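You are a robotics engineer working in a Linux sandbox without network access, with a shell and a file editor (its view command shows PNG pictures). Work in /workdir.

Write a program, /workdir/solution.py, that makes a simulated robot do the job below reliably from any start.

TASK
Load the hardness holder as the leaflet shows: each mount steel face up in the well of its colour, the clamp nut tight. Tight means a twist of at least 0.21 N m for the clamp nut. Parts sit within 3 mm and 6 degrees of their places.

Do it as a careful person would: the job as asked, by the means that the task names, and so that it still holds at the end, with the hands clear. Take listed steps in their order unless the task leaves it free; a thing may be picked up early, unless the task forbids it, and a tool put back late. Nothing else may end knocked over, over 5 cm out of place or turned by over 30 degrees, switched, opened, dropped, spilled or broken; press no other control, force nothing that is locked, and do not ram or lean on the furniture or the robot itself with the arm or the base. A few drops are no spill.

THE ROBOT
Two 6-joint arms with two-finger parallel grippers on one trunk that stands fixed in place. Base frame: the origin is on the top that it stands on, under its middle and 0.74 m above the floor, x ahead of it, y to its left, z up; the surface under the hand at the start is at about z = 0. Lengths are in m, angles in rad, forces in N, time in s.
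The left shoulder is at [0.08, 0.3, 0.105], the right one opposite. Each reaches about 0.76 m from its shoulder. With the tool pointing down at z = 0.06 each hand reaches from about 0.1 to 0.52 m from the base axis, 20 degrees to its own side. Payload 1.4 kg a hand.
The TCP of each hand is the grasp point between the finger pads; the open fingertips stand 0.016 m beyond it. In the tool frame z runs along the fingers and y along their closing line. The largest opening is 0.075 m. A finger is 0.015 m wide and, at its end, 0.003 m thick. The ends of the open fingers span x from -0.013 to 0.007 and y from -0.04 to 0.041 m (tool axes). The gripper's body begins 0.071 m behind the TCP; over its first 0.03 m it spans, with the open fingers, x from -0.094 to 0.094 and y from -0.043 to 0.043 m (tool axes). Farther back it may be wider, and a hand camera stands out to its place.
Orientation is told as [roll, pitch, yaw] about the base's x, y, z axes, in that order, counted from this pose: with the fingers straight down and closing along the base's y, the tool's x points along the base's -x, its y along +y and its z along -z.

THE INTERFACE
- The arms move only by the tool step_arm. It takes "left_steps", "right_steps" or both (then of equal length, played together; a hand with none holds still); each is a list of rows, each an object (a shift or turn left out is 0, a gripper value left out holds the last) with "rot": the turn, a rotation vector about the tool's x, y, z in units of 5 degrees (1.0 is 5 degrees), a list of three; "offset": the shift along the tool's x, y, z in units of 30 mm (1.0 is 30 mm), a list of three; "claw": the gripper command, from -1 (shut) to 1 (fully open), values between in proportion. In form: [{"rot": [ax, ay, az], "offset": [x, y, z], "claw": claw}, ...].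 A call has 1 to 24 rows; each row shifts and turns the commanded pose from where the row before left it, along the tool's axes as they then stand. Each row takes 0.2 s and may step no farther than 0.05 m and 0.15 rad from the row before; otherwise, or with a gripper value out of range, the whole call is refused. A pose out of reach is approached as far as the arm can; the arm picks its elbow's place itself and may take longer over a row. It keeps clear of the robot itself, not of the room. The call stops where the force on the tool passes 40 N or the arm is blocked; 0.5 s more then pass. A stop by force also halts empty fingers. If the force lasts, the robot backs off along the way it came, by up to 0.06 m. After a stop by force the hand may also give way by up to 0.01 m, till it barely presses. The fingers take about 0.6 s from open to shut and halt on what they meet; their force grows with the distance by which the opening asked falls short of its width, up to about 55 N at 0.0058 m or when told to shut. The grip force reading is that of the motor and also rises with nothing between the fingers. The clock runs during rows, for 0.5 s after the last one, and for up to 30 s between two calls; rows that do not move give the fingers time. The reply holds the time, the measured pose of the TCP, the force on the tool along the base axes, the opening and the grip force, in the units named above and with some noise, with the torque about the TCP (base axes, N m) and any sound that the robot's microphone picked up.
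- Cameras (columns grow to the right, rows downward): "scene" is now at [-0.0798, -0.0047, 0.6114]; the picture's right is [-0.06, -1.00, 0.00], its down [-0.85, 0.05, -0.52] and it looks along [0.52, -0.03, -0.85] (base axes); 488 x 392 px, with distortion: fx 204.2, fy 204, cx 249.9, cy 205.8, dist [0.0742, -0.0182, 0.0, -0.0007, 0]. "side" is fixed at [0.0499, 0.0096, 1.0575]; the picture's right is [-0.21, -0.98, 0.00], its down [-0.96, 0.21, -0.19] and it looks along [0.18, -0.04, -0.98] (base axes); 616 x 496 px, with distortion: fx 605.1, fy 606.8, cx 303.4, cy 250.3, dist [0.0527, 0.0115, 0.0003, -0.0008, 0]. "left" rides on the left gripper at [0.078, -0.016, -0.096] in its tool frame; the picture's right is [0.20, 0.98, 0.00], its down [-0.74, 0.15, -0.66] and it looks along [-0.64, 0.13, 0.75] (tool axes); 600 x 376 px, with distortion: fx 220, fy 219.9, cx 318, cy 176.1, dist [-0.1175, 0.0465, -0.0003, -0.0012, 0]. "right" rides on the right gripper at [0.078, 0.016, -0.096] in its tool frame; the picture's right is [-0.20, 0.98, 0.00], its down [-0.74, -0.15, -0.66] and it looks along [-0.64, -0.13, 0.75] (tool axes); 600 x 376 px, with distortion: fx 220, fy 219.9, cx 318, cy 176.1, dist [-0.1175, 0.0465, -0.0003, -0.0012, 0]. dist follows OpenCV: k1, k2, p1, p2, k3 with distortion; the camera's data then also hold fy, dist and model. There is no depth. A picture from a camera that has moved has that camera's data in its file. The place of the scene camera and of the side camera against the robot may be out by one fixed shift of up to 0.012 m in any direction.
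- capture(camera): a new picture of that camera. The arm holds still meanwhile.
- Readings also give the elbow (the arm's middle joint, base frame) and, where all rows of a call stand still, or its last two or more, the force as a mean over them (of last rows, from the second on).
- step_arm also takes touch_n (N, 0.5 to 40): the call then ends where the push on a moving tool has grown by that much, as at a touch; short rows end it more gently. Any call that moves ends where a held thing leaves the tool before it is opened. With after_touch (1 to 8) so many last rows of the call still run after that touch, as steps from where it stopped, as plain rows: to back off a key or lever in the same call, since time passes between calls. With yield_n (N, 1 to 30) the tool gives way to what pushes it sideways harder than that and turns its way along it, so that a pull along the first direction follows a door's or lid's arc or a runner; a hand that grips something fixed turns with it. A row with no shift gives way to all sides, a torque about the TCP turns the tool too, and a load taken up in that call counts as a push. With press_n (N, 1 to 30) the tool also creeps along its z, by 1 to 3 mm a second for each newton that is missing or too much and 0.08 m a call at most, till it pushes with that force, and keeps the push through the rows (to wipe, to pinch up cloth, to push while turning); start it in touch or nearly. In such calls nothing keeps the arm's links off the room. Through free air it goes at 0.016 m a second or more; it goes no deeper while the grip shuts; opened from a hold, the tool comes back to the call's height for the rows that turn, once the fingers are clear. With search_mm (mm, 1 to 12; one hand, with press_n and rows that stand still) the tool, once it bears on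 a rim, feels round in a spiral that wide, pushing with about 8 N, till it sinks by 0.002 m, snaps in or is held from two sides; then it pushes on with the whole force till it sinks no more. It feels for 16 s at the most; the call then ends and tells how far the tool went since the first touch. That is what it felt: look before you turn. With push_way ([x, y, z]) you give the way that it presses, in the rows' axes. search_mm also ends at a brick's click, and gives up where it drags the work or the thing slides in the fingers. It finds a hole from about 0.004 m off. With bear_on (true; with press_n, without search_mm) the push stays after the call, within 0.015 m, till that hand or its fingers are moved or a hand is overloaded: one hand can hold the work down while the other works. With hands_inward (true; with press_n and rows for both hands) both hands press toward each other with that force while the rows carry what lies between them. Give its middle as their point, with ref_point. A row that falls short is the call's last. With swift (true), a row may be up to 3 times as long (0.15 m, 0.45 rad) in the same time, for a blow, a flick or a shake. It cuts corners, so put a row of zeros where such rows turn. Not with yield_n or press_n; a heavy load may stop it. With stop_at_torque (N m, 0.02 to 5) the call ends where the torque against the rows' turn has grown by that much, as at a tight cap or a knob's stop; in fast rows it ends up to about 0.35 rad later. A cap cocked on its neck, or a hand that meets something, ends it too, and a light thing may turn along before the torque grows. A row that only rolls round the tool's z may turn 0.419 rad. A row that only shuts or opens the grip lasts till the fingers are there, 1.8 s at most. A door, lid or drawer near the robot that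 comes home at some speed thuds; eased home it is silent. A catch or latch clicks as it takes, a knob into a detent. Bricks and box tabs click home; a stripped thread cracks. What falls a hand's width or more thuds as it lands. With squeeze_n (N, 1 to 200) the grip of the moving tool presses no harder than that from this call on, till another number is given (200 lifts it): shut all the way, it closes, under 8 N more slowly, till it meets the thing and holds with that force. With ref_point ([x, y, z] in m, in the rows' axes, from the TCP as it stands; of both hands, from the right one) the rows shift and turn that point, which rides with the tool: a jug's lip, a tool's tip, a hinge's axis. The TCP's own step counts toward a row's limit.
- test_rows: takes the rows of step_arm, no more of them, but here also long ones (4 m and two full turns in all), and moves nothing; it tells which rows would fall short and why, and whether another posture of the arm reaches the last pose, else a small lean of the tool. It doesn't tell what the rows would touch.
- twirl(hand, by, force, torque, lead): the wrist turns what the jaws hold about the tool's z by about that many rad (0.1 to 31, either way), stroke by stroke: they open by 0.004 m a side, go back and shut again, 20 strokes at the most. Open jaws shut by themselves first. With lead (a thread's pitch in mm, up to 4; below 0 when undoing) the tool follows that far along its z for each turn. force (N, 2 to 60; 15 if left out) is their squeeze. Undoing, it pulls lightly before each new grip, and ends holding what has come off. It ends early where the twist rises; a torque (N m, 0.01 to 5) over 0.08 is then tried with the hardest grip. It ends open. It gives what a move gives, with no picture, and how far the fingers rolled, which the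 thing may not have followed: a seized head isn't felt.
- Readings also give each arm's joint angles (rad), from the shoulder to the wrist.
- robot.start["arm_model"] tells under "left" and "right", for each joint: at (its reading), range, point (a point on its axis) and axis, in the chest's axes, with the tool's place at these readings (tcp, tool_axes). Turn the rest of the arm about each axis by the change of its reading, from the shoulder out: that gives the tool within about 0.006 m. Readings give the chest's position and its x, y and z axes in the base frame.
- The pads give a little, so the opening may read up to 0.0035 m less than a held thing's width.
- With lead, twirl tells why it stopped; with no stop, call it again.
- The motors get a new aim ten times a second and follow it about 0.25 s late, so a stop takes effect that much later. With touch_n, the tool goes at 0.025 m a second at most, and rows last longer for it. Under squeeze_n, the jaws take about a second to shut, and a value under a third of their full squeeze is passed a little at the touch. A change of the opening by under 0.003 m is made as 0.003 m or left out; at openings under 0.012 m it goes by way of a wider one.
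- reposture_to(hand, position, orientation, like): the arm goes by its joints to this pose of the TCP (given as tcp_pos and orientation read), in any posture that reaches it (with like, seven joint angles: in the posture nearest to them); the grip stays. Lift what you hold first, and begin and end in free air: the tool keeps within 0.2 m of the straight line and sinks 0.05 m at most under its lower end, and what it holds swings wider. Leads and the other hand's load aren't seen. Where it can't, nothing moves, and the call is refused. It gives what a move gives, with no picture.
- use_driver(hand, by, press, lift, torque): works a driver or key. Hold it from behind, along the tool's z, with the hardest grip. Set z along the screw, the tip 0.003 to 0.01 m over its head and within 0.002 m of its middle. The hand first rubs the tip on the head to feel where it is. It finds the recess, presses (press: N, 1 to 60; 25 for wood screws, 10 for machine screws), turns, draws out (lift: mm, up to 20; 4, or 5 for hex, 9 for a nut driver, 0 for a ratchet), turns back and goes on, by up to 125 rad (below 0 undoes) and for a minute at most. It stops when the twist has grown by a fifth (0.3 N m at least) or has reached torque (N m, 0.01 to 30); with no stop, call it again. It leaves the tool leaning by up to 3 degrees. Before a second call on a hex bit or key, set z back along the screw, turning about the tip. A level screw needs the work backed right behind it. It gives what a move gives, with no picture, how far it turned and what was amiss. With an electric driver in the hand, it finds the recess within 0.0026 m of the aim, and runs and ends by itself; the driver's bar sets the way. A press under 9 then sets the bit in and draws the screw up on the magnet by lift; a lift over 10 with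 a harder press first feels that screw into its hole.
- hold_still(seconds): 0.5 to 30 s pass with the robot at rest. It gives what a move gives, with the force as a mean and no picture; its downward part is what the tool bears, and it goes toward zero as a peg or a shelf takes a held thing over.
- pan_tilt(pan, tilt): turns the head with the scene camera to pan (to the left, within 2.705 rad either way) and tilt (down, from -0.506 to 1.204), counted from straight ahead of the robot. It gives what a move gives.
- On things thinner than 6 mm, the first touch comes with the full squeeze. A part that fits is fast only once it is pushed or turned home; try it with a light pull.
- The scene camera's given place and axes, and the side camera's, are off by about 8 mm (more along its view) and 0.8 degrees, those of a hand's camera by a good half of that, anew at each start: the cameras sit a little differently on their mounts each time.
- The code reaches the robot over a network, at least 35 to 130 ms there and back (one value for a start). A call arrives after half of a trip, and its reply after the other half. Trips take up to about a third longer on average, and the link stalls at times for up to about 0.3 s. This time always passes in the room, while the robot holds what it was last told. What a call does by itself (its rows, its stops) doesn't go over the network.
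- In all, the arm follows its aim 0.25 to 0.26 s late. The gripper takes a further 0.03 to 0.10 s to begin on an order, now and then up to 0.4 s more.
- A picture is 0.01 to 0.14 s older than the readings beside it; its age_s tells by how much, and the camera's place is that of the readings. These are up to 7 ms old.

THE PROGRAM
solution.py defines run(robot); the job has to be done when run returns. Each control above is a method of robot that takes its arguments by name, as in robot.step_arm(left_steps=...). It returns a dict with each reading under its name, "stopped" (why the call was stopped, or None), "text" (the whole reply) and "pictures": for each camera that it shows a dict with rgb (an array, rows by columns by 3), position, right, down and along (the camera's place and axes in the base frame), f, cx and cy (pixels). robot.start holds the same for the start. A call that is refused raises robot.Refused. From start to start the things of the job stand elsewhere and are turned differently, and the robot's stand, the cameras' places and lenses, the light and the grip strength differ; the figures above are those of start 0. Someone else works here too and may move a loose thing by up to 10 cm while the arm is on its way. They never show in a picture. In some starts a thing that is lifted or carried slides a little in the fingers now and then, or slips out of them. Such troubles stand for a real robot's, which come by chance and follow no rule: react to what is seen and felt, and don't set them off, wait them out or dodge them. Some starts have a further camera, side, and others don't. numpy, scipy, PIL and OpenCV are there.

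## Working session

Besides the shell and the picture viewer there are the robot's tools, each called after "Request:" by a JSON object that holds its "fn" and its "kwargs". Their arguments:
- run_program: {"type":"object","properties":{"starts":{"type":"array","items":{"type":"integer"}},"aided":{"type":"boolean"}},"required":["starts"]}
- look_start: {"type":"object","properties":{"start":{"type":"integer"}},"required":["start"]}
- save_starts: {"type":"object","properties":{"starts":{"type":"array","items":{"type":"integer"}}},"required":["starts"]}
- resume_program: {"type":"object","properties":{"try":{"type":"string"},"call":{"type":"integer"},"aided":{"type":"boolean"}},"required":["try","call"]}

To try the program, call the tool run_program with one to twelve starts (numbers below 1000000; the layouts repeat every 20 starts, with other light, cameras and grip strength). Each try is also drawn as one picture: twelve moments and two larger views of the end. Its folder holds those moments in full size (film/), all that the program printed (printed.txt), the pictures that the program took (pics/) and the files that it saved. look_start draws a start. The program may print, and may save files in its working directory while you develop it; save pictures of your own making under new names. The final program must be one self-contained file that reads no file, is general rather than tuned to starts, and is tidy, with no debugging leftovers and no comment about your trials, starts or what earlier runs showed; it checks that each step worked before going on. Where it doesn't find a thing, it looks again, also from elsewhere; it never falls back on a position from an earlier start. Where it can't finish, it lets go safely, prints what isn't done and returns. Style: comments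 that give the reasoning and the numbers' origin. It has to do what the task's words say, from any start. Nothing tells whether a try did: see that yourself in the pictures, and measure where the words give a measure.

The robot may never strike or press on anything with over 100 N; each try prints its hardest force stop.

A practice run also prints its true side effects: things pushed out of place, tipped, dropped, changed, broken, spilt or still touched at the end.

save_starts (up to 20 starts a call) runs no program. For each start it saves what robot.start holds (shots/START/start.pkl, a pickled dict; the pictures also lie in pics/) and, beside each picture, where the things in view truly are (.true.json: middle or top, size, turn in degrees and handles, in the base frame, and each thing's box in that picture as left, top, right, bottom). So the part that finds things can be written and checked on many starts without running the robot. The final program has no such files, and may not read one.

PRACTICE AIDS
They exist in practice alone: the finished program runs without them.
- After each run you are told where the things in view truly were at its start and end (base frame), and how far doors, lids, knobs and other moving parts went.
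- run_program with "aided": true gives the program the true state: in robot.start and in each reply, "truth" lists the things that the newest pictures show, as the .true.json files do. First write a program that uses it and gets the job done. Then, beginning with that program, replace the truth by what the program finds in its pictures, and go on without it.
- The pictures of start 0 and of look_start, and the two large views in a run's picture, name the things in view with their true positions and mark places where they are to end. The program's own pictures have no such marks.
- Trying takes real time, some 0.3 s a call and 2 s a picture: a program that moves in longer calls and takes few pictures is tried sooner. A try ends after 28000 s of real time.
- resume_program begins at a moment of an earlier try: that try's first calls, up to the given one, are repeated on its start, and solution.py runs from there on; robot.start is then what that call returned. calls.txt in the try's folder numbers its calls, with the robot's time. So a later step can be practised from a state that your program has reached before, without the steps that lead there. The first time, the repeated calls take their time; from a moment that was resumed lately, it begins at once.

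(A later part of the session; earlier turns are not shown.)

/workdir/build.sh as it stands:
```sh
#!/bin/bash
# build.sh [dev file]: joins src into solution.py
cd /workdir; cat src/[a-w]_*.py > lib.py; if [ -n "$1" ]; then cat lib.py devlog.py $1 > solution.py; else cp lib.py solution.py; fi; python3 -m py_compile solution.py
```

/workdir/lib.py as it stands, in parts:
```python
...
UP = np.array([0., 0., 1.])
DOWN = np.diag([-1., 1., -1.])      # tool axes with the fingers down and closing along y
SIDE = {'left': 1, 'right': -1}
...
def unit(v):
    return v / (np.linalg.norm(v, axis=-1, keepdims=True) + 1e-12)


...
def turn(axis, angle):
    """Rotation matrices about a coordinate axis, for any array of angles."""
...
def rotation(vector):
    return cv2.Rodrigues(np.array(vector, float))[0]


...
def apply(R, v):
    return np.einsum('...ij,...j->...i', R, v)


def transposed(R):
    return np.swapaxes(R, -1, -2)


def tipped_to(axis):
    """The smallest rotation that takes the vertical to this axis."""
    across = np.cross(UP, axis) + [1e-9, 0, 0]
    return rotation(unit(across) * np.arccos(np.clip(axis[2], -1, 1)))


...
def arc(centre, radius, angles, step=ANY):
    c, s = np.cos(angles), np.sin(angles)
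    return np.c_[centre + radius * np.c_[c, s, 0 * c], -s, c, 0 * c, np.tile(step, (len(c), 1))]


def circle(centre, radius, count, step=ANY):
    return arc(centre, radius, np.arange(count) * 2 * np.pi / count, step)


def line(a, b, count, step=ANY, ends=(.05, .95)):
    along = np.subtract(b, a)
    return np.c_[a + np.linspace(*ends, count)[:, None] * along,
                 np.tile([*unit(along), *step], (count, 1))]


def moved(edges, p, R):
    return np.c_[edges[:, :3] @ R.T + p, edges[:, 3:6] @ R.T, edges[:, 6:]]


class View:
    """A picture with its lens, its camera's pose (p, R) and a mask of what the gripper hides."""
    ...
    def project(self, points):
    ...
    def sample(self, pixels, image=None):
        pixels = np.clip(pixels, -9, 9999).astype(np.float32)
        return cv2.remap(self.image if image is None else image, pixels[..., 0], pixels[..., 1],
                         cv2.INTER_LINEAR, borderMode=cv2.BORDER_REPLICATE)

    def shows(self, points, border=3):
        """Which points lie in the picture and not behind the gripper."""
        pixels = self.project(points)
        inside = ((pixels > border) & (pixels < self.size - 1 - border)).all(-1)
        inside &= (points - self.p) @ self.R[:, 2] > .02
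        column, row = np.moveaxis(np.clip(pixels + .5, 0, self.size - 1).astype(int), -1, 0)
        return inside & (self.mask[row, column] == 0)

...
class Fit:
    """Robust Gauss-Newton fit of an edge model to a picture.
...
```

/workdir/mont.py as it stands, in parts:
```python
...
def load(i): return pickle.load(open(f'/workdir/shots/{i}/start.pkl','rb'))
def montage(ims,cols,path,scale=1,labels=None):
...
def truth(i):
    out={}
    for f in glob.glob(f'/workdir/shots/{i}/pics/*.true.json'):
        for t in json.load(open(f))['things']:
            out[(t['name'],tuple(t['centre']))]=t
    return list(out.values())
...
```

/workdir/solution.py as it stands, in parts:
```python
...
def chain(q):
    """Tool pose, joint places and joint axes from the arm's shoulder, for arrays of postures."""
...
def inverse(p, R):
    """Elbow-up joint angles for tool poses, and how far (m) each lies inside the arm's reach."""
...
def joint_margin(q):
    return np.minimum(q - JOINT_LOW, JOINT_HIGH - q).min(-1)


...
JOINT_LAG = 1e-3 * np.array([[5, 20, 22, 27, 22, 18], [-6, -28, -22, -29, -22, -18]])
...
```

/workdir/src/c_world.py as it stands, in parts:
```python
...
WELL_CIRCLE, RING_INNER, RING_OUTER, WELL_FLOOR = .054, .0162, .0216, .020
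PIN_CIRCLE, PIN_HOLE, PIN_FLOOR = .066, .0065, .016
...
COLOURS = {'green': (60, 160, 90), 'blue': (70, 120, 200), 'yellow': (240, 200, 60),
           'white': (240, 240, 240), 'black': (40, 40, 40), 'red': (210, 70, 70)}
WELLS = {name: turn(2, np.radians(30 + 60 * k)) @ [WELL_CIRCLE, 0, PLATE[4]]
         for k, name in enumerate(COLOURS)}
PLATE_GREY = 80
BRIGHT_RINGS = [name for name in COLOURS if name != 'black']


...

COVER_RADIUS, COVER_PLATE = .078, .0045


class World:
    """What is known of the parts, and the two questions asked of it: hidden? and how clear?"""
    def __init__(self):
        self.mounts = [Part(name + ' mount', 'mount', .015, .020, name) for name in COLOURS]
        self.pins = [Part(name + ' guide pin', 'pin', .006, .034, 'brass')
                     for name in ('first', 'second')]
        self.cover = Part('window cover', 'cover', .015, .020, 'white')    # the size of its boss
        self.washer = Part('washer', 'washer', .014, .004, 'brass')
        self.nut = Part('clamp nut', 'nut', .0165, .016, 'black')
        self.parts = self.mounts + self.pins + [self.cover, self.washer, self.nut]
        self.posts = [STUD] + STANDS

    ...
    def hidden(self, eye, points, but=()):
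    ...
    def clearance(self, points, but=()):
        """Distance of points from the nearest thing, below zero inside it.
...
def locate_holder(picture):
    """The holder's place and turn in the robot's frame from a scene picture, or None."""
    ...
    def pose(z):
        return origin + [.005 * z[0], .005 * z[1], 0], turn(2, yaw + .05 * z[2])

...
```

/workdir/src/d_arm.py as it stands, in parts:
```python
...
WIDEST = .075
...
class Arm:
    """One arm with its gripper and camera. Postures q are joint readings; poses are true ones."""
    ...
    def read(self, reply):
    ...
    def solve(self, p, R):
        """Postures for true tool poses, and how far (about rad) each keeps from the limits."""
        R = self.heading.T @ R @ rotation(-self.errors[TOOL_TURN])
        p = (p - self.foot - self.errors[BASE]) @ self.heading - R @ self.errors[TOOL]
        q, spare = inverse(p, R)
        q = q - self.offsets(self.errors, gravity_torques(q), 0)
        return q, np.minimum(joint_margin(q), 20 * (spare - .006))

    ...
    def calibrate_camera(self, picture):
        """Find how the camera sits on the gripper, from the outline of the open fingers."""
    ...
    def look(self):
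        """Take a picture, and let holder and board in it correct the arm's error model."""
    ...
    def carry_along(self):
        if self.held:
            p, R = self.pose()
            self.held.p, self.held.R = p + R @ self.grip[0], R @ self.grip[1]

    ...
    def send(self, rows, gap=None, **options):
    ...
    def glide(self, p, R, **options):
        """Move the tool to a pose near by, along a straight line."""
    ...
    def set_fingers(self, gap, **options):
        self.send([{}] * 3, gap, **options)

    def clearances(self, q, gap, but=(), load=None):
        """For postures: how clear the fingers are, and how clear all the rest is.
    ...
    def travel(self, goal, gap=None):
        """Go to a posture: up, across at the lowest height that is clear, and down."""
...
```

View /workdir/v/a.png

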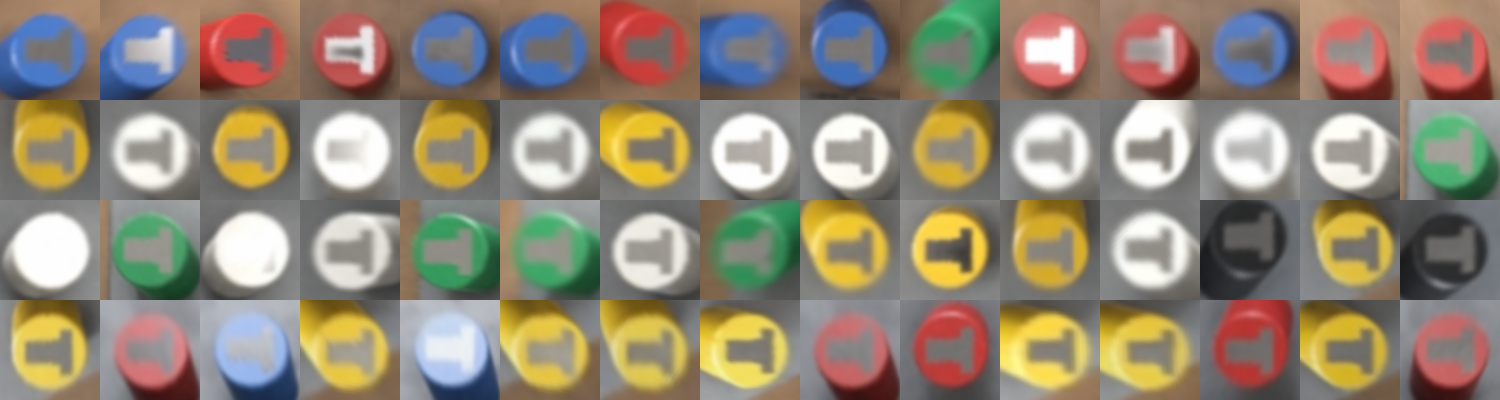

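```bash
cd /workdir/src && python3 - <<'EOF'
s=open('c_world.py').read()
s=s.replace("COVER_RADIUS, COVER_PLATE = .078, .0045\n\n\n","")
s=s.replace("PLATE_GREY = 80\n","PLATE_GREY = 80\nCOVER_RADIUS, COVER_PLATE, WINDOW, BORE = .078, .005, .0127, .0056\n")
s=s.replace("'cover', .015, .020","'cover', .017, .020")
open('c_world.py','w').write(s)
EOF
cat > e_track.py <<'EOF'
# ------------------------------------------------------------------------------------------------
# Measuring a part in a picture
# ------------------------------------------------------------------------------------------------

def outline(part, eye):
    """The part's visible edges in its own frame, for an eye given in that frame."""
    radius, half = part.radius, part.height / 2
    bearing, aside = np.arctan2(eye[1], eye[0]), np.hypot(eye[0], eye[1])
    # The side faces the eye within `spread` of its bearing.
    spread = np.arccos(min(radius / max(aside, 1e-6), 1))
    count = 12 if radius < .01 else 28
    edges = []
    if part.kind == 'cover':
        top = COVER_PLATE - half
        far = bearing + np.pi + np.linspace(-1.4, 1.4, 40)
        near = bearing + np.linspace(-1.4, 1.4, 10)
        edges = [arc([0, 0, top], COVER_RADIUS, far),
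                 arc([0, 0, -half], COVER_RADIUS, far[::2] - np.pi), arc([0, 0, half], BORE, near)]
        edges += [arc(well * [1, 1, 0] + top * UP, WINDOW, near) for well in WELLS.values()]
        edges += [arc([x, 0, top], PIN_HOLE, near) for x in (-PIN_CIRCLE, PIN_CIRCLE)]
        return np.vstack(edges)
    for end in (1, -1):
        # The rims are chamfered by 0.5 mm.
        centre, rim = [0, 0, end * (half - .0002)], radius - .0001
        if end * eye[2] > half:
            edges.append(circle(centre, rim, count))
        else:
            edges.append(arc(centre, rim, bearing + spread * np.linspace(-.9, .9, count // 2)))
    # Seen from along the axis, the sides shrink to nothing.
    sides = int(part.height * aside / np.linalg.norm(eye) / .0025)
    for angle in (bearing - spread, bearing + spread)[:2 * (sides > 1)]:
        foot = radius * np.array([np.cos(angle), np.sin(angle), 0])
        edges.append(line(foot - half * UP, foot + half * UP, sides, ends=(.12, .88)))
    return np.vstack(edges)


def refit(view, world, part, pose, shifts, turns, reaches=(4, 3, 2, 2)):
    """Fit the part near a pose. It may move by about these shifts (m) and turns (rad)."""
    p, R = pose
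    shifts, turns = np.reshape(shifts, (-1, 3)), np.reshape(turns, (-1, 3))
    edges = outline(part, R.T @ (view.p - p))

    def pose_at(z):
        return p + z[:len(shifts)] @ shifts, rotation(z[len(shifts):] @ turns) @ R

    def usable(points):
        return view.shows(points) & ~world.hidden(view.p, points, [part])

    fit = Fit(view, lambda z: moved(edges, *pose_at(z)), len(shifts) + len(turns), reaches, usable)
    fit.p, fit.R = pose_at(fit.z)
    return fit


def steel_face(view, part, p, R):
    """Look for the steel on the end of a mount that faces the camera.

    The steel is a bolt cut lengthwise: a T, 19 mm long, with a head of 17 by 5 mm and a shank 9 mm
    wide. Gives the share of the face's colour variance that a T explains, and the mount's axes if
    this is the steel face: z out of it and x from the bolt's head to its end.
    """
    if (view.p - p) @ R[:, 2] < 0:
        R = R @ DOWN
    grid = np.mgrid[-.0125:.0126:.0005, -.0125:.0126:.0005].reshape(2, -1).T
    grid = grid[np.linalg.norm(grid, axis=1) < .0128]
    points = p + np.c_[grid, np.full(len(grid), part.height / 2)] @ R.T
    seen = view.shows(points)
    if seen.mean() < .7 or unit(view.p - p) @ R[:, 2] < .3:
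        return None, R
    grid, colours = grid[seen], view.sample(view.project(points[seen])[None])[0]
    colours = colours - colours.mean(0)
    angles = np.radians(np.arange(0, 360, 2))
    along = np.outer(np.cos(angles), grid[:, 0]) + np.outer(np.sin(angles), grid[:, 1])
    across = np.abs(np.outer(np.cos(angles), grid[:, 1]) - np.outer(np.sin(angles), grid[:, 0]))
    depth = np.maximum(np.minimum(.0095 - np.abs(along), .0045 - across),
                       np.minimum(.0025 - np.abs(along + .007), .0085 - across))
    shape = np.tanh(depth / .0008)
    shape = unit(shape - shape.mean(1, keepdims=True))
    # A floor of 4 grey levels keeps the grain of a plain face from counting as a pattern.
    share = ((shape @ colours) ** 2).sum(1) / ((colours ** 2).sum() + 16 * colours.size)
    return share.max(), R @ turn(2, angles[share.argmax()])


EOF
cat > g_plan.py <<'EOF'
# ------------------------------------------------------------------------------------------------
# Choosing where to look from, how to grip and where to set down
# ------------------------------------------------------------------------------------------------

PINCH = np.array([0, 0, .011])      # the spot on the pads that is to meet a part
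# How far below a part's top that spot lies. The fingertips reach 5 mm further, and have to stay
# above the plate when the part is in its seat.
PINCH_DEPTH = {'mount': .004, 'pin': .007, 'cover': .006, 'washer': .001, 'nut': .005}
YAWS = np.radians(np.arange(0, 360, 15))
PITCHES = np.radians([-40, -32, -24, -16, -8, 0, 8, 16, 24, 32, 40])
HOVER = .03


def shortfall(value, least, enough):
    """A cost that is 0 from `enough` on, 1 at `least`, and infinite below that."""
    return np.where(value < least, np.inf, (np.maximum(enough - value, 0) / (enough - least)) ** 2)


def pose_costs(arm, p, R, gap, but, load=None):
    """How awkward tool poses are, for the joints and for what stands around."""
    q, margin = arm.solve(p, R)
    cost = 2 * shortfall(np.minimum(margin, arm.solve(p + HOVER * UP, R)[1]), .03, .25)
    fine = np.isfinite(cost)
    if fine.any():
        fingers, rest, clutter = arm.clearances(q[fine], gap, but, load)
        cost[fine] += (3 * shortfall(fingers, .0005, .008) + 2 * shortfall(rest, .003, .025)
                       + 4 * shortfall(clutter, -.08, .01))
    return cost


def viewpoint(arm, target, distance, tried=()):
    """Cost and posture for seeing the target, steeply and from another way than those tried."""
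    yaw, pitch = (grid.ravel() for grid in np.meshgrid(YAWS, np.radians(range(-30, 31, 10))))
    R = turn(2, yaw) @ turn(1, pitch) @ DOWN
    # This ray is drawn well above the fingertips in the picture.
    sight = R @ arm.camera_axes @ unit(np.array([0, -.4, 1]))
    p = target - distance * sight - R @ arm.camera_place
    q, margin = arm.solve(p, R)
    cost = shortfall(margin, 0, .1) + 6 * (1 + sight[:, 2]) + .3 * np.abs(q - arm.q).max(1)
    for way in tried:
        cost += 3 * shortfall(np.linalg.norm(sight - way, axis=1), 0, .6)
    fine = np.isfinite(cost)
    if fine.any():
        fingers, rest, clutter = arm.clearances(q[fine], WIDEST, [arm.held])
        cost[fine] += (shortfall(np.minimum(fingers, rest), .02, .04)
                       + shortfall(clutter, -.02, .02) + shortfall(p[fine, 2], .07, .08))
    best = cost.argmin()
    return cost[best], q[best], sight[best]


def tilt(R):
    return np.arccos(np.clip(R[..., 2, 2], -1, 1))


def pinch_spot(part, p, R):
    """Near the top of a standing part, near the +z end of a lying pin, else in the middle."""
    if abs(R[2, 2]) < .5 and part.kind != 'pin':
        return p
    return p + R[:, 2] * (part.height / 2 - PINCH_DEPTH[part.kind]) * (1 if R[2, 2] > -.5 else -1)


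def grip_axes(R, yaw, pitch):
    """Tool axes that close squarely across a part's axis, about along the level line at `yaw`."""
    closing = turn(2, yaw)[..., 1]
    closing = unit(closing - (closing @ R[:, 2])[..., None] * R[:, 2])
    up = unit(UP - closing[..., 2:] * closing)
    return np.stack([np.cross(closing, up), closing, up], -1) @ turn(1, pitch) @ DOWN


def opening(part):
    return 2 * part.radius + .012


def grips(arm, part, p, R):
    """The ways to take a part in this pose: cost, yaw, pitch, and the part's pose in the tool."""
    yaws = (YAWS if abs(R[2, 2]) > .5 else YAWS[::12]) + np.arctan2(R[1, 2], R[0, 2])
    yaw, pitch = (grid.ravel() for grid in np.meshgrid(yaws, PITCHES))
    tool = grip_axes(R, yaw, pitch)
    place = pinch_spot(part, p, R) - tool @ PINCH
    cost = (pose_costs(arm, place, tool, opening(part), [part]) + 2 * pitch ** 2
            + shortfall(-np.abs(tool[:, 2, 1]), -.45, 0))
    order = cost.argsort()[:np.isfinite(cost).sum()]
    back = transposed(tool[order])
    return cost[order], yaw[order], pitch[order], apply(back, p - place[order]), back @ R


class Move:
    """One pick and place: the arm, the grip's yaw and pitch, and the part's pose at the end."""

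    def __init__(self, cost=np.inf, arm=None, yaw=0., pitch=0., p=None, R=None):
        self.cost, self.arm, self.yaw, self.pitch, self.p, self.R = cost, arm, yaw, pitch, p, R


def best_move(arm, part, ways, p, R, extra, ignore=()):
    """The cheapest of the end poses p, R: for each of the grips a row of them, with extra costs."""
    cost, yaw, pitch, held_p, held_R = ways
    tool = R @ transposed(held_R)[:, None]
    place = p - apply(tool, held_p[:, None])
    # A slanting tool is less sure in place, and sees the seat less well.
    cost = cost[:, None] + extra + 3 * tilt(tool @ DOWN) ** 2
    cost = cost + np.where(arm.solve(place, tool)[1] > .03, 0, np.inf)
    # Only the likeliest are worth the test for clearance.
    likely = np.unravel_index(cost.ravel().argsort()[:min(np.isfinite(cost).sum(), 400)],
                              cost.shape)
    if not len(likely[0]):
        return Move()
    cost = cost[likely] + pose_costs(arm, place[likely], tool[likely], 2 * part.radius + .006,
                                     [part, *ignore])
    grip, end = (index[cost.argmin()] for index in likely)
    return Move(cost.min(), arm, yaw[grip], pitch[grip],
                np.broadcast_to(p, place.shape)[grip, end], np.broadcast_to(R, tool.shape)[grip, end])


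EOF
cat > ../devlog.py <<'EOF'


# ---- dev logging ----
import pickle, time, traceback
np.set_printoptions(precision=1, suppress=True, linewidth=200)
class Tap:
    def __init__(s, robot):
        s._r = robot; s.start = robot.start; s.Refused = robot.Refused; s.n = 0; s.log = [('start', robot.start)]; s.truth = robot.start.get('truth'); s.t0 = time.time(); s.clock = 0
    def __getattr__(s, name):
        f = getattr(s._r, name)
        def call(**k):
            r = f(**k); s.n += 1
            c = dict(r); s.truth = r.get('truth') or s.truth; s.clock = r.get('clock', s.clock)
            if r.get('pictures'): c['pictures'] = {a: {x: y for x, y in b.items() if x != 'rgb'} for a, b in r['pictures'].items()}
            s.log.append((name, s.n, k, c)); return r
        return call
    def save(s):
        pickle.dump(s.log, open('log.pkl', 'wb')); print('calls', s.n, 'clock', s.clock, 'real %.0f' % (time.time() - s.t0))
EOF
cat > ../e4.py <<'EOF'
def true_things(robot,name):
    H=np.array([t['centre'] for t in robot.start['truth'] if t['name']=='holder base'][0])*[1,1,0]
    return [(np.array(t['centre'])-H,t) for t in robot.truth if t['name']==name]
NAMES=dict(mount='polished mount',pin='guide pin',cover='window cover',washer='clamp washer',nut='clamp nut')
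def tr(robot,part):
    c=true_things(robot,NAMES[part.kind])
    if not c: return None
    c,t=min(c,key=lambda c:np.linalg.norm(c[0]-part.p));return c*1e3,t['tilt'],t['yaw']
def track(view,world,part):
    for reaches in ((8,6,4,3),(3,2,2)):
        f=refit(view,world,part,(part.p,part.R),np.diag([.004,.004,.001]),[0,0,.05*(part.kind=='cover')],reaches)
        part.p,part.R=f.p,f.R
    return f
def inhand(view,arm,grip0):
    part=arm.held;p,R=arm.pose()
    f=refit(view,arm.world,part,(p+R@grip0[0],R@grip0[1]),np.diag([.001,.0007,.001])@R.T,np.diag([.01,.03,.03*(part.kind=='cover')])@R.T)
    arm.grip=R.T@(f.p-p),R.T@f.R;arm.carry_along();return f
def pick(robot,m,part):
    arm=m.arm;w=arm.world
    def target(up):
        R=grip_axes(part.R,m.yaw,m.pitch);return pinch_spot(part,part.p,part.R)-R@PINCH+up*UP,R
    arm.travel(arm.solve(*target(.035))[0],gap=opening(part))
    for up in (.014,0,None):
        v=arm.look();f=track(v,w,part)
        if part.kind=='mount':
            sh,R=steel_face(v,part,part.p,part.R)
            if sh and sh>.4:part.R=R
        else: sh=None
        print('  pick n',robot.n,'fix %.2f'%v.fit.support,'part %.2f %d'%(f.support,f.used),part.p*1e3,'yaw %.0f'%np.degrees(np.arctan2(part.R[1,0],part.R[0,0])),sh and round(sh,2),'err',(arm.pose()[0]-target(0)[0])*1e3,tr(robot,part))
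        if up is not None: arm.glide(*target(up),stride=.015)
    arm.set_fingers(0,squeeze_n=25);arm.send([{}]*2)
    v=arm.look();f=track(v,w,part);p,R=arm.pose();arm.held=part;arm.grip=g0=R.T@(part.p-p),R.T@part.R
    print('  shut gap %.1f'%(arm.gap*1e3),arm.reply[arm.hand+'_grip_force'],'%.2f'%f.support,g0[0]*1e3,g0[1][:,2]*57.3,tr(robot,part))
    f=inhand(v,arm,g0);print('  inhand %.2f'%f.support,arm.grip[0]*1e3,arm.grip[1][:,2]*57.3)
    arm.glide(p+.03*UP,R,stride=.015);v=arm.look();f=inhand(v,arm,g0);print('  lifted %.2f'%f.support,arm.grip[0]*1e3,arm.grip[1][:,2]*57.3,'gap %.1f'%(arm.gap*1e3),tr(robot,part))
    return g0
def put(robot,m,part,g0,rim,depths):
    arm=m.arm;tool=m.R@arm.grip[1].T
    def target(z):
        R=tipped_to((tool@arm.grip[1])[:,2]).T@tool
        return np.r_[m.p[:2],z+part.height/2]-R@arm.grip[0],R
    arm.travel(arm.solve(*target(rim+.018))[0])
    for z in [rim+.008,rim+.003,rim+.003]+depths+[None]:
        v=arm.look();f=inhand(v,arm,g0)
        print('  put n',robot.n,'fix %.2f'%v.fit.support,'part %.2f'%f.support,'grip',arm.grip[0]*1e3,'err',(part.p-[*m.p[:2],part.height/2])*1e3,'tilt',part.R[:2,2]*57.3,'lag',(arm.aim-arm.q)*1e3,'F',arm.force,tr(robot,part))
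        if z is not None: arm.glide(*target(z),stride=.01,free=z>rim)
    arm.held=None;arm.set_fingers(2*part.radius+.007);p,R=arm.pose();arm.glide(p+.045*UP,R,stride=.015)
    v=arm.look();f=refit(v,arm.world,part,(part.p,part.R),np.eye(3)*.003,np.eye(3)*.03);part.p,part.R=f.p,f.R
    print('  done %.2f'%f.support,part.p*1e3,part.R[:2,2]*57.3,tr(robot,part))
def hue(c):
    return min(COLOURS,key=lambda n:np.linalg.norm(np.array(COLOURS[n])-c))
def job(robot):
    o,R=locate_holder(robot.start['pictures']['scene']);w=World();A={h:Arm(robot,h,w,o,R) for h in SIDE}
    for part in (w.cover,w.washer,w.nut):
        c,t=true_things(robot,NAMES[part.kind])[0];part.p,part.R=c,turn(2,np.radians(t['yaw']+90))
    for part,(c,t) in zip(w.pins,true_things(robot,'guide pin')): part.p,part.R=c,np.eye(3)
    sv=View(robot.start['pictures']['side'])
    for c,t in true_things(robot,'polished mount'):
        b=t['box'];px=robot.start['pictures']['side']['rgb'][b[1]+2:b[3]-1,b[0]+2:b[2]-1].reshape(-1,3)
    ms=true_things(robot,'polished mount')
    for name,(c,t) in zip(('black','red','green','blue','yellow','white'),ms):
        part=w.mounts[list(COLOURS).index(name)];part.p,part.R=c,turn(2,np.radians(t['yaw']+90))
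    park={h:np.array([.5*SIDE[h],.1,-.1,-.25,0,0]) for h in SIDE}
    for h,a in A.items():
        a.calibrate_camera(robot.start['pictures'][h])
        a.glide(a.pose()[0]+[-.02,0,.05],a.pose()[1])
        for tg in ([0,.02*a.side,.03],[0,.2*a.side,.01]):
            c,q,_=viewpoint(a,np.array(tg),.26);a.travel(q);v=a.look();print(h,robot.n,c,v.fit.support,v.fit.used,v.trusted)
        a.travel(park[h])
    last=None
    seats=[(m,WELLS[m.colour]*[1,1,0]+(WELL_FLOOR+.01)*UP,[0.],.03,[.025,.020,.016]) for m in w.mounts]
    seats+=[(p,np.array([x,0,PIN_FLOOR+.017]),YAWS,.03,[.025,.020,.016,.012]) for p,x in zip(w.pins,(.066,-.066))]
    seats+=[(w.cover,np.array([0,0,.05]),[0,np.pi],.079,[.068,.055,.046,.040,.036]),(w.washer,np.array([0,0,.062]),YAWS,.079,[.073,.065])]
    for part,p,yaws,rim,depths in seats:
        ms=[]
        for a in A.values():
            ways=grips(a,part,part.p,part.R)
            if len(ways[0]):ms.append(best_move(a,part,ways,p,turn(2,np.array(yaws)),0,[w.cover] if part.kind=='washer' else []))
        m=min(ms,key=lambda m:m.cost);print(part.name,robot.n,m.arm and m.arm.hand,'cost %.2f'%m.cost,np.degrees([m.yaw,m.pitch]))
        if not np.isfinite(m.cost): continue
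        if last and last is not m.arm:last.travel(park[last.hand])
        last=m.arm
        g0=pick(robot,m,part);put(robot,m,part,g0,rim,depths)
    last.travel(park[last.hand])
def run(robot):
    t=Tap(robot)
    try: job(t)
    except Exception: print(traceback.format_exc())
    t.save()
EOF
cd ..; ./build.sh e4.py; python3 - <<'EOF'
from mont import *
for i in (4,9,14,15,17,10,0):
    p=load(i)['pictures']['side'];T=json.load(open(f'shots/{i}/pics/000_side.true.json'))['things']
    print(i,[tuple(p['rgb'][(t['box'][1]+t['box'][3])//2-6:(t['box'][1]+t['box'][3])//2+7,(t['box'][0]+t['box'][2])//2-6:(t['box'][0]+t['box'][2])//2+7].mean((0,1)).astype(int).tolist()) for t in T if t['name']=='polished mount'])
EOF
```

```text
4 [(56, 54, 54), (170, 115, 113), (85, 130, 99), (163, 170, 196), (188, 160, 87), (178, 169, 165)]
9 [(74, 70, 65), (172, 97, 90), (69, 124, 85), (111, 129, 162), (197, 169, 91), (188, 181, 172)]
14 [(73, 73, 73), (186, 109, 104), (89, 144, 109), (109, 130, 170), (202, 180, 98), (209, 209, 207)]
15 [(76, 75, 74), (178, 88, 83), (101, 159, 119), (117, 139, 177), (201, 173, 80), (207, 205, 202)]
17 [(72, 67, 65), (193, 104, 97), (90, 156, 110), (121, 139, 177), (212, 181, 81), (215, 210, 204)]
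10 [(53, 52, 52), (168, 106, 104), (79, 133, 100), (96, 117, 156), (175, 154, 93), (172, 169, 168)]
0 [(83, 82, 78), (156, 95, 91), (145, 186, 156), (130, 149, 186), (199, 174, 92), (190, 188, 183)]
```

Request:
{"fn": "run_program", "kwargs": {"starts": [4,15], "aided": true}}

```text
start 4: the program ran to its end; ended at 0 s after 0 calls; force stops 0; side effects: none; picture: runs/006_start4/film.png
truly, at the start (base frame, m): polished mount middle [0.382, 0.266, 0.02], turned -40.0 degrees; polished mount middle [0.202, -0.274, 0.02], turned 180.0 degrees; polished mount middle [0.394, 0.125, 0.02], turned -171.0 degrees; polished mount middle [0.155, -0.235, 0.01], turned 110.0 degrees; polished mount middle [0.299, 0.121, 0.02], turned 36.0 degrees; polished mount middle [0.143, 0.286, 0.01], turned -87.0 degrees; guide pin middle [0.404, -0.088, 0.027], turned -81.0 degrees; guide pin middle [0.405, 0.216, 0.027], turned 178.0 degrees; window cover middle [0.355, -0.205, 0.02], turned -90.0 degrees; clamp washer middle [0.23, 0.265, 0.02], turned -90.0 degrees; clamp nut middle [0.28, 0.286, 0.018], turned 76.0 degrees; blue t-shirt middle [0.312, 0.472, 0.044], its own corners (two of the hem, then the upper outer ends) [[0.32, 0.378, 0.003], [0.294, 0.482, 0.002], [0.441, 0.391, 0.012], [0.253, 0.403, 0.001]], the middle of its top edge [0.344, 0.582, 0.005], 12% lying open; yellow duster middle [0.267, -0.489, 0.018], its own corners [[0.304, -0.417, 0.001], [0.345, -0.531, 0.001], [0.293, -0.564, 0.016], [0.185, -0.499, 0.001]], 23% lying open; hardness holder leaflet middle [0.572, 0.034, 0.133], turned -95.0 degrees; grey kit board middle [0.315, 0.0, 0.011], turned -90.0 degrees; holder base middle [0.28, 0.0, 0.045], turned -90.0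 degrees
truly, at the end (base frame, m): polished mount middle [0.382, 0.266, 0.02], turned -40.0 degrees; polished mount middle [0.202, -0.274, 0.02], turned 180.0 degrees; polished mount middle [0.394, 0.125, 0.02], turned -171.0 degrees; polished mount middle [0.155, -0.235, 0.01], turned 110.0 degrees; polished mount middle [0.299, 0.121, 0.02], turned 36.0 degrees; polished mount middle [0.143, 0.286, 0.01], turned -87.0 degrees; guide pin middle [0.404, -0.088, 0.027], turned -81.0 degrees; guide pin middle [0.405, 0.216, 0.027], turned 178.0 degrees; window cover middle [0.355, -0.205, 0.02], turned -90.0 degrees; clamp washer middle [0.23, 0.265, 0.02], turned -90.0 degrees; clamp nut middle [0.28, 0.286, 0.018], turned 76.0 degrees; blue t-shirt middle [0.312, 0.472, 0.044], its own corners (two of the hem, then the upper outer ends) [[0.32, 0.378, 0.003], [0.294, 0.482, 0.002], [0.441, 0.391, 0.012], [0.253, 0.403, 0.001]], the middle of its top edge [0.344, 0.582, 0.005], 12% lying open; yellow duster middle [0.267, -0.489, 0.018], its own corners [[0.304, -0.417, 0.001], [0.345, -0.531, 0.001], [0.293, -0.564, 0.016], [0.185, -0.499, 0.001]], 23% lying open; hardness holder leaflet middle [0.572, 0.034, 0.133], turned -95.0 degrees; grey kit board middle [0.315, 0.0, 0.011], turned -90.0 degrees; holder base middle [0.28, 0.0, 0.045], turned -90.0 degrees
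Traceback (most recent call last):
  File "solution.py", line 1101, in run
    try: job(t)
         ~~~^^^
  File "solution.py", line 1073, in job
    b=t['box'];px=robot.start['pictures']['side']['rgb'][b[1]+2:b[3]-1,b[0]+2:b[2]-1].reshape(-1,3)
      ~^^^^^^^
KeyError: 'box'

calls 0 clock 0 real 0

start 15: the program ran to its end; ended at 0 s after 0 calls; force stops 0; side effects: none; picture: runs/006_start15/film.png
truly, at the start (base frame, m): polished mount middle [0.395, 0.18, 0.02], turned -176.0 degrees; polished mount middle [0.416, 0.008, 0.02], turned 161.0 degrees; polished mount middle [0.133, 0.069, 0.01], turned 180.0 degrees; polished mount middle [0.137, -0.068, 0.01], turned -139.0 degrees; polished mount middle [0.194, 0.345, 0.01], turned -151.0 degrees; polished mount middle [0.299, 0.296, 0.02], turned -51.0 degrees; guide pin middle [0.33, 0.338, 0.017], turned 148.0 degrees; guide pin middle [0.398, 0.243, 0.027], turned -157.0 degrees; window cover middle [0.333, -0.282, 0.02], turned -22.0 degrees; clamp washer middle [0.23, 0.265, 0.02], turned -90.0 degrees; clamp nut middle [0.165, -0.012, 0.008], turned -96.0 degrees; blue t-shirt middle [0.312, 0.472, 0.044], its own corners (two of the hem, then the upper outer ends) [[0.32, 0.378, 0.003], [0.294, 0.482, 0.002], [0.441, 0.391, 0.012], [0.253, 0.403, 0.001]], the middle of its top edge [0.344, 0.582, 0.005], 12% lying open; yellow duster middle [0.267, -0.489, 0.018], its own corners [[0.304, -0.417, 0.001], [0.345, -0.531, 0.001], [0.293, -0.564, 0.016], [0.185, -0.499, 0.001]], 23% lying open; hardness holder leaflet middle [0.589, -0.06, 0.133], turned -91.0 degrees; grey kit board middle [0.315, 0.0, 0.011], turned -90.0 degrees; holder base middle [0.28, 0.0, 0.045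], turned -90.0 degrees
truly, at the end (base frame, m): polished mount middle [0.395, 0.18, 0.02], turned -176.0 degrees; polished mount middle [0.416, 0.008, 0.02], turned 161.0 degrees; polished mount middle [0.133, 0.069, 0.01], turned 180.0 degrees; polished mount middle [0.137, -0.068, 0.01], turned -139.0 degrees; polished mount middle [0.194, 0.345, 0.01], turned -151.0 degrees; polished mount middle [0.299, 0.296, 0.02], turned -51.0 degrees; guide pin middle [0.33, 0.338, 0.017], turned 148.0 degrees; guide pin middle [0.398, 0.243, 0.027], turned -157.0 degrees; window cover middle [0.333, -0.282, 0.02], turned -22.0 degrees; clamp washer middle [0.23, 0.265, 0.02], turned -90.0 degrees; clamp nut middle [0.165, -0.012, 0.008], turned -96.0 degrees; blue t-shirt middle [0.312, 0.472, 0.044], its own corners (two of the hem, then the upper outer ends) [[0.32, 0.378, 0.003], [0.294, 0.482, 0.002], [0.441, 0.391, 0.012], [0.253, 0.403, 0.001]], the middle of its top edge [0.344, 0.582, 0.005], 12% lying open; yellow duster middle [0.267, -0.489, 0.018], its own corners [[0.304, -0.417, 0.001], [0.345, -0.531, 0.001], [0.293, -0.564, 0.016], [0.185, -0.499, 0.001]], 23% lying open; hardness holder leaflet middle [0.589, -0.06, 0.133], turned -91.0 degrees; grey kit board middle [0.315, 0.0, 0.011], turned -90.0 degrees; holder base middle [0.28, 0.0, 0.045], turned -90.0 degrees
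Traceback (most recent call last):
  File "solution.py", line 1101, in run
    try: job(t)
         ~~~^^^
  File "solution.py", line 1073, in job
    b=t['box'];px=robot.start['pictures']['side']['rgb'][b[1]+2:b[3]-1,b[0]+2:b[2]-1].reshape(-1,3)
      ~^^^^^^^
KeyError: 'box'

calls 0 clock 0 real 0
```

```bash
cd /workdir && python3 - <<'EOF'
s=open('e4.py').read()
s=s.replace("""    sv=View(robot.start['pictures']['side'])
    for c,t in true_things(robot,'polished mount'):
        b=t['box'];px=robot.start['pictures']['side']['rgb'][b[1]+2:b[3]-1,b[0]+2:b[2]-1].reshape(-1,3)
""","")
s=s[:s.index("def run(robot):")]
open('e4.py','w').write(s)
s=open('devlog.py').read()
s+='''
def run(robot):
    import contextlib
    t = Tap(robot); err = None
    with open('out.txt', 'w', buffering=1) as f, contextlib.redirect_stdout(f):
        try: job(t)
        except Exception: err = traceback.format_exc(); print(err)
    if err: print(err[-600:])
    t.save()
'''
open('devlog.py','w').write(s)
EOF
cat > mock.py <<'EOF'
import sys,pickle,os,numpy as np,copy
from mont import load,truth
import solution as S
from scipy.spatial.transform import Rotation as Rot
class Mock:
    class Refused(Exception):pass
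    def __init__(s,i):
        s.start=load(i);s.start['truth']=truth(i);s.st={k:v for k,v in s.start.items() if k!='pictures'}
        s.cmd={h:(np.array(s.start[h+'_tcp_pos']),Rot.from_euler('xyz',s.start[h+'_orientation']).as_matrix()@S.DOWN) for h in S.SIDE};s.q={h:S.inverse(s.cmd[h][0]-[.06,.3*S.SIDE[h],.105],s.cmd[h][1])[0] for h in S.SIDE}
        s.cam={}
        for h in S.SIDE:
            v=S.View(s.start['pictures'][h]);p,R=s.cmd[h];s.cam[h]=R.T@(v.p-p),R.T@v.R
    def pose(s,h):
        p,R=S.chain(s.q[h])[:2];return p+[.06,.3*S.SIDE[h],.105],R
    def step_arm(s,left_steps=None,right_steps=None,**k):
        h='left' if left_steps else 'right';rows=left_steps or right_steps;assert 1<=len(rows)<=24
        p,R=s.cmd[h]
        for r in rows:
            o=np.array(r.get('offset',[0,0,0]))*.03;a=np.radians(np.array(r.get('rot',[0,0,0]))*5);assert np.linalg.norm(o)<=.05 and np.linalg.norm(a)<=.15
            p=p+R@o;R=R@S.rotation(a);c,sp=S.inverse(p-[.06,.3*S.SIDE[h],.105],R)
            if sp<0 or S.joint_margin(c)<-.05:print('OUT OF REACH',c,sp)
            s.q[h]=np.clip(s.q[h],c-S.JOINT_LAG[0],c-S.JOINT_LAG[1])
            if 'claw' in r:s.st[h+'_finger_gap']=.0375*(r['claw']+1)
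        s.cmd[h]=p,R;p,R=s.pose(h);s.st[h+'_tcp_pos']=p;s.st[h+'_orientation']=Rot.from_matrix(R@S.DOWN).as_euler('xyz');s.st['clock']+=.5+.2*len(rows);s.st['stopped']=None
        return dict(s.st)
    def capture(s,camera):
        pic=dict(s.start['pictures'][camera]);p,R=s.pose(camera);A=R@s.cam[camera][1]
        pic.update(position=p+R@s.cam[camera][0],right=A[:,0],down=A[:,1],along=A[:,2],rgb=np.zeros_like(pic['rgb']));return {'pictures':{camera:pic}}
if __name__=='__main__':
    os.makedirs('/tmp/mock',exist_ok=True);m=Mock(int(sys.argv[1]));os.chdir('/tmp/mock');S.run(m)
EOF
./build.sh e4.py; python3 mock.py 4; grep -v '^  ' /tmp/mock/out.txt;  python3 mock.py 15; grep -v '^  ' /tmp/mock/out.txt
```

```text
calls 250 clock 255.10000000000016 real 7
left 3 0.5436381989311413 0.0 0 False
left 5 0.18678201015893192 0.0 0 False
right 9 0.5555317187611657 0.0 0 False
right 11 0.23181526063320973 0.0 0 False
green mount 12 left cost 0.88 [300.   0.]
blue mount 40 left cost inf [240. -32.]
yellow mount 40 left cost 0.87 [60.  0.]
white mount 68 right cost inf [ 90. -32.]
black mount 68 left cost 0.92 [90.  0.]
red mount 96 right cost 2.02 [60.  0.]
first guide pin 125 right cost 0.01 [300.   0.]
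second guide pin 156 left cost 0.00 [60.  0.]
window cover 188 right cost 0.00 [315.   0.]
washer 221 left cost 0.10 [345.   8.]
calls 305 clock 307.00000000000017 real 8
left 3 0.4800928657973833 0.0 0 False
left 5 0.21594370297187507 0.0 0 False
right 9 0.5517758690713475 0.0 0 False
right 11 0.2270389447739431 0.0 0 False
green mount 12 left cost 0.88 [300.   0.]
blue mount 40 left cost 0.87 [255.   0.]
yellow mount 68 left cost 2.52 [315.   8.]
white mount 96 left cost 0.88 [270.   0.]
black mount 124 left cost 1.05 [315.   0.]
red mount 152 right cost 1.94 [285.   0.]
first guide pin 181 left cost 0.10 [60. -8.]
second guide pin 212 left cost 0.00 [0. 0.]
window cover 242 right cost 0.00 [45.  0.]
washer 275 left cost 0.10 [315.   8.]
```

Request:
{"fn": "run_program", "kwargs": {"starts": [15], "aided": true}}

```text
start 15: the program ran to its end; ended at 35 s after 20 calls; force stops 0; side effects: holder mount2 is still touched; picture: runs/007_start15/film.png
truly, at the start (base frame, m): polished mount middle [0.395, 0.18, 0.02], turned -176.0 degrees; polished mount middle [0.416, 0.008, 0.02], turned 161.0 degrees; polished mount middle [0.133, 0.069, 0.01], turned 180.0 degrees; polished mount middle [0.137, -0.068, 0.01], turned -139.0 degrees; polished mount middle [0.194, 0.345, 0.01], turned -151.0 degrees; polished mount middle [0.299, 0.296, 0.02], turned -51.0 degrees; guide pin middle [0.33, 0.338, 0.017], turned 148.0 degrees; guide pin middle [0.398, 0.243, 0.027], turned -157.0 degrees; window cover middle [0.333, -0.282, 0.02], turned -22.0 degrees; clamp washer middle [0.23, 0.265, 0.02], turned -90.0 degrees; clamp nut middle [0.165, -0.012, 0.008], turned -96.0 degrees; blue t-shirt middle [0.312, 0.472, 0.044], its own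 corners (two of the hem, then the upper outer ends) [[0.32, 0.378, 0.003], [0.294, 0.482, 0.002], [0.441, 0.391, 0.012], [0.253, 0.403, 0.001]], the middle of its top edge [0.344, 0.582, 0.005], 12% lying open; yellow duster middle [0.267, -0.489, 0.018], its own corners [[0.304, -0.417, 0.001], [0.345, -0.531, 0.001], [0.293, -0.564, 0.016], [0.185, -0.499, 0.001]], 23% lying open; hardness holder leaflet middle [0.589, -0.06, 0.133], turned -91.0 degrees; grey kit board middle [0.315, 0.0, 0.011], turned -90.0 degrees; holder base middle [0.28, 0.0, 0.045], turned -90.0 degrees
truly, at the end (base frame, m): polished mount middle [0.395, 0.18, 0.02], turned -176.0 degrees; polished mount middle [0.416, 0.008, 0.02], turned 161.0 degrees; polished mount middle [0.131, 0.077, 0.01], turned -175.0 degrees; polished mount middle [0.137, -0.068, 0.01], turned -139.0 degrees; polished mount middle [0.194, 0.345, 0.01], turned -151.0 degrees; polished mount middle [0.299, 0.296, 0.02], turned -51.0 degrees; guide pin middle [0.33, 0.338, 0.017], turned 148.0 degrees; guide pin middle [0.398, 0.243, 0.027], turned -157.0 degrees; window cover middle [0.333, -0.282, 0.02], turned -22.0 degrees; clamp washer middle [0.23, 0.265, 0.02], turned -90.0 degrees; clamp nut middle [0.165, -0.012, 0.008], turned -96.0 degrees; holder base middle [0.28, 0.0, 0.045], turned -90.0 degrees; yellow duster middle [0.267, -0.489, 0.018], its own corners [[0.304, -0.417, 0.001], [0.345, -0.531, 0.001], [0.293, -0.564, 0.016], [0.185, -0.499, 0.001]], 23% lying open; grey kit board middle [0.315, 0.0, 0.011], turned -90.0 degrees; blue t-shirt middle [0.312, 0.472, 0.044], its own corners (two of the hem, then the upper outer ends) [[0.32, 0.378, 0.003], [0.294, 0.482, 0.002], [0.441, 0.391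, 0.012], [0.253, 0.403, 0.001]], the middle of its top edge [0.344, 0.582, 0.005], 12% lying open
n run
    try: job(t)
         ~~~^^^
  File "solution.py", line 1103, in job
    g0=pick(robot,m,part);put(robot,m,part,g0,rim,depths)
  File "solution.py", line 1054, in pick
    arm.set_fingers(0,squeeze_n=25);arm.send([{}]*2)
    ~~~~~~~~~~~~~~~^^^^^^^^^^^^^^^^
  File "solution.py", line 742, in set_fingers
    self.send([{}] * 3, gap, **options)
    ~~~~~~~~~^^^^^^^^^^^^^^^^^^^^^^^^^^
  File "solution.py", line 703, in send
    raise Interrupted(reply['stopped'])
<run_path>.Interrupted: stopped in row 1 (left hand): the held thing left the tool; the commanded pose is now the measured one

calls 20 clock 34.8 real 33
```

```bash
cd /workdir && cat runs/007_start15/out.txt | head -12; cat > show.py <<'EOF'
import sys,glob,cv2
from mont import montage
def show(run,ns,cols=3,scale=1,crop=None,path='v/a.png'):
    ims=[];lab=[]
    for n in ns:
        for f in glob.glob(f'runs/{run}/pics/{n:03d}_*.png'):
            im=cv2.imread(f)[...,::-1];ims.append(im if crop is None else im[crop[0]:crop[1],crop[2]:crop[3]]);lab.append(n)
    montage(ims,cols,path,scale,lab)
if __name__=='__main__':
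    a=sys.argv;ns=eval(a[2])
    if len(a)>3: show(a[1],ns,int(a[3]),2,(20,230,170,440))
    else: show(a[1],ns)
EOF
python3 show.py 007_start15 'range(1,21)'; python3 -c "
import pickle
L=pickle.load(open('runs/007_start15/log.pkl','rb'));print(L[-1][2],L[-1][3]['text'])"
```

```text
left 3 0.4773353083794426 0.8888652163348072 509 True
left 5 0.23342362272000133 0.9597225313700931 103 True
right 9 0.5516635482104822 0.9119069523907138 457 True
right 11 0.23415701463430377 0.9428433879940639 74 True
green mount 12 left cost 0.91 [195.   0.]
  pick n 15 fix 0.54 part 0.82 48 [-148.3   70.6   10.1] yaw -92 0.75 err [ 3.9  5.7 32.2] (array([-147.,   69.,   10.]), 0, 180.0)
  pick n 17 fix 0.45 part 0.77 50 [-149.4   69.7   11.4] yaw -94 0.53 err [ 1.3  2.1 11.8] (array([-147.,   69.,   10.]), 0, 180.0)
  pick n 19 fix 0.33 part 0.80 50 [-149.1   69.7   11.9] yaw -96 0.45 err [0.2 2.6 9.9] (array([-147.,   69.,   10.]), 0, 180.0)
Traceback (most recent call last):
  File "solution.py", line 1020, in run
    try: job(t)
         ~~~^^^
{'left_steps': [{'claw': -1.0}, {'claw': -1.0}, {'claw': -1.0}], 'squeeze_n': 25} clock: 34.8
left_tcp_pos: [0.1158, 0.0557, 0.0392]
left_orientation: [0.053, -0.054, -2.841]
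left_contact_force: [-0.2, 0.4, 2.4]
left_mean force: [-0.05, -0.14, 2.69]
left_torque: [0.07, 0.0, 0.02]
left_finger_gap: 0.0139
left_grip_force: 0.9
left_joint angles: [1.491, -0.054, 0.0, 2.218, 0.915, 1.531, -1.347]
left_elbow: [0.0599, 0.294, 0.369]
right_tcp_pos: [0.3308, -0.4503, 0.1825]
right_orientation: [-0.011, -0.251, -0.503]
right_contact_force: [-2.3, 1.4, -1.0]
right_mean force: [-1.8, 1.41, -1.36]
right_torque: [0.05, 0.01, -0.04]
right_finger_gap: 0.0749
right_grip_force: 0.0
right_joint angles: [-0.501, 0.105, 0.0, 1.471, 1.314, 1.581, 0.002]
right_elbow: [0.1021, -0.3232, 0.368]
left joints allow a turn about the tool's z of: [0.698, -3.665]
chest position: [-0.0001, -0.0001, 0.105]
chest axes: [[1.0, 0.0, 0.0], [0.0, 1.0, 0.0], [0.0, 0.0, 1.0]]
head pan, tilt: [-0.007, 1.037]
stopped in row 1 (left hand): the held thing left the tool; the commanded pose is now the measured one
```

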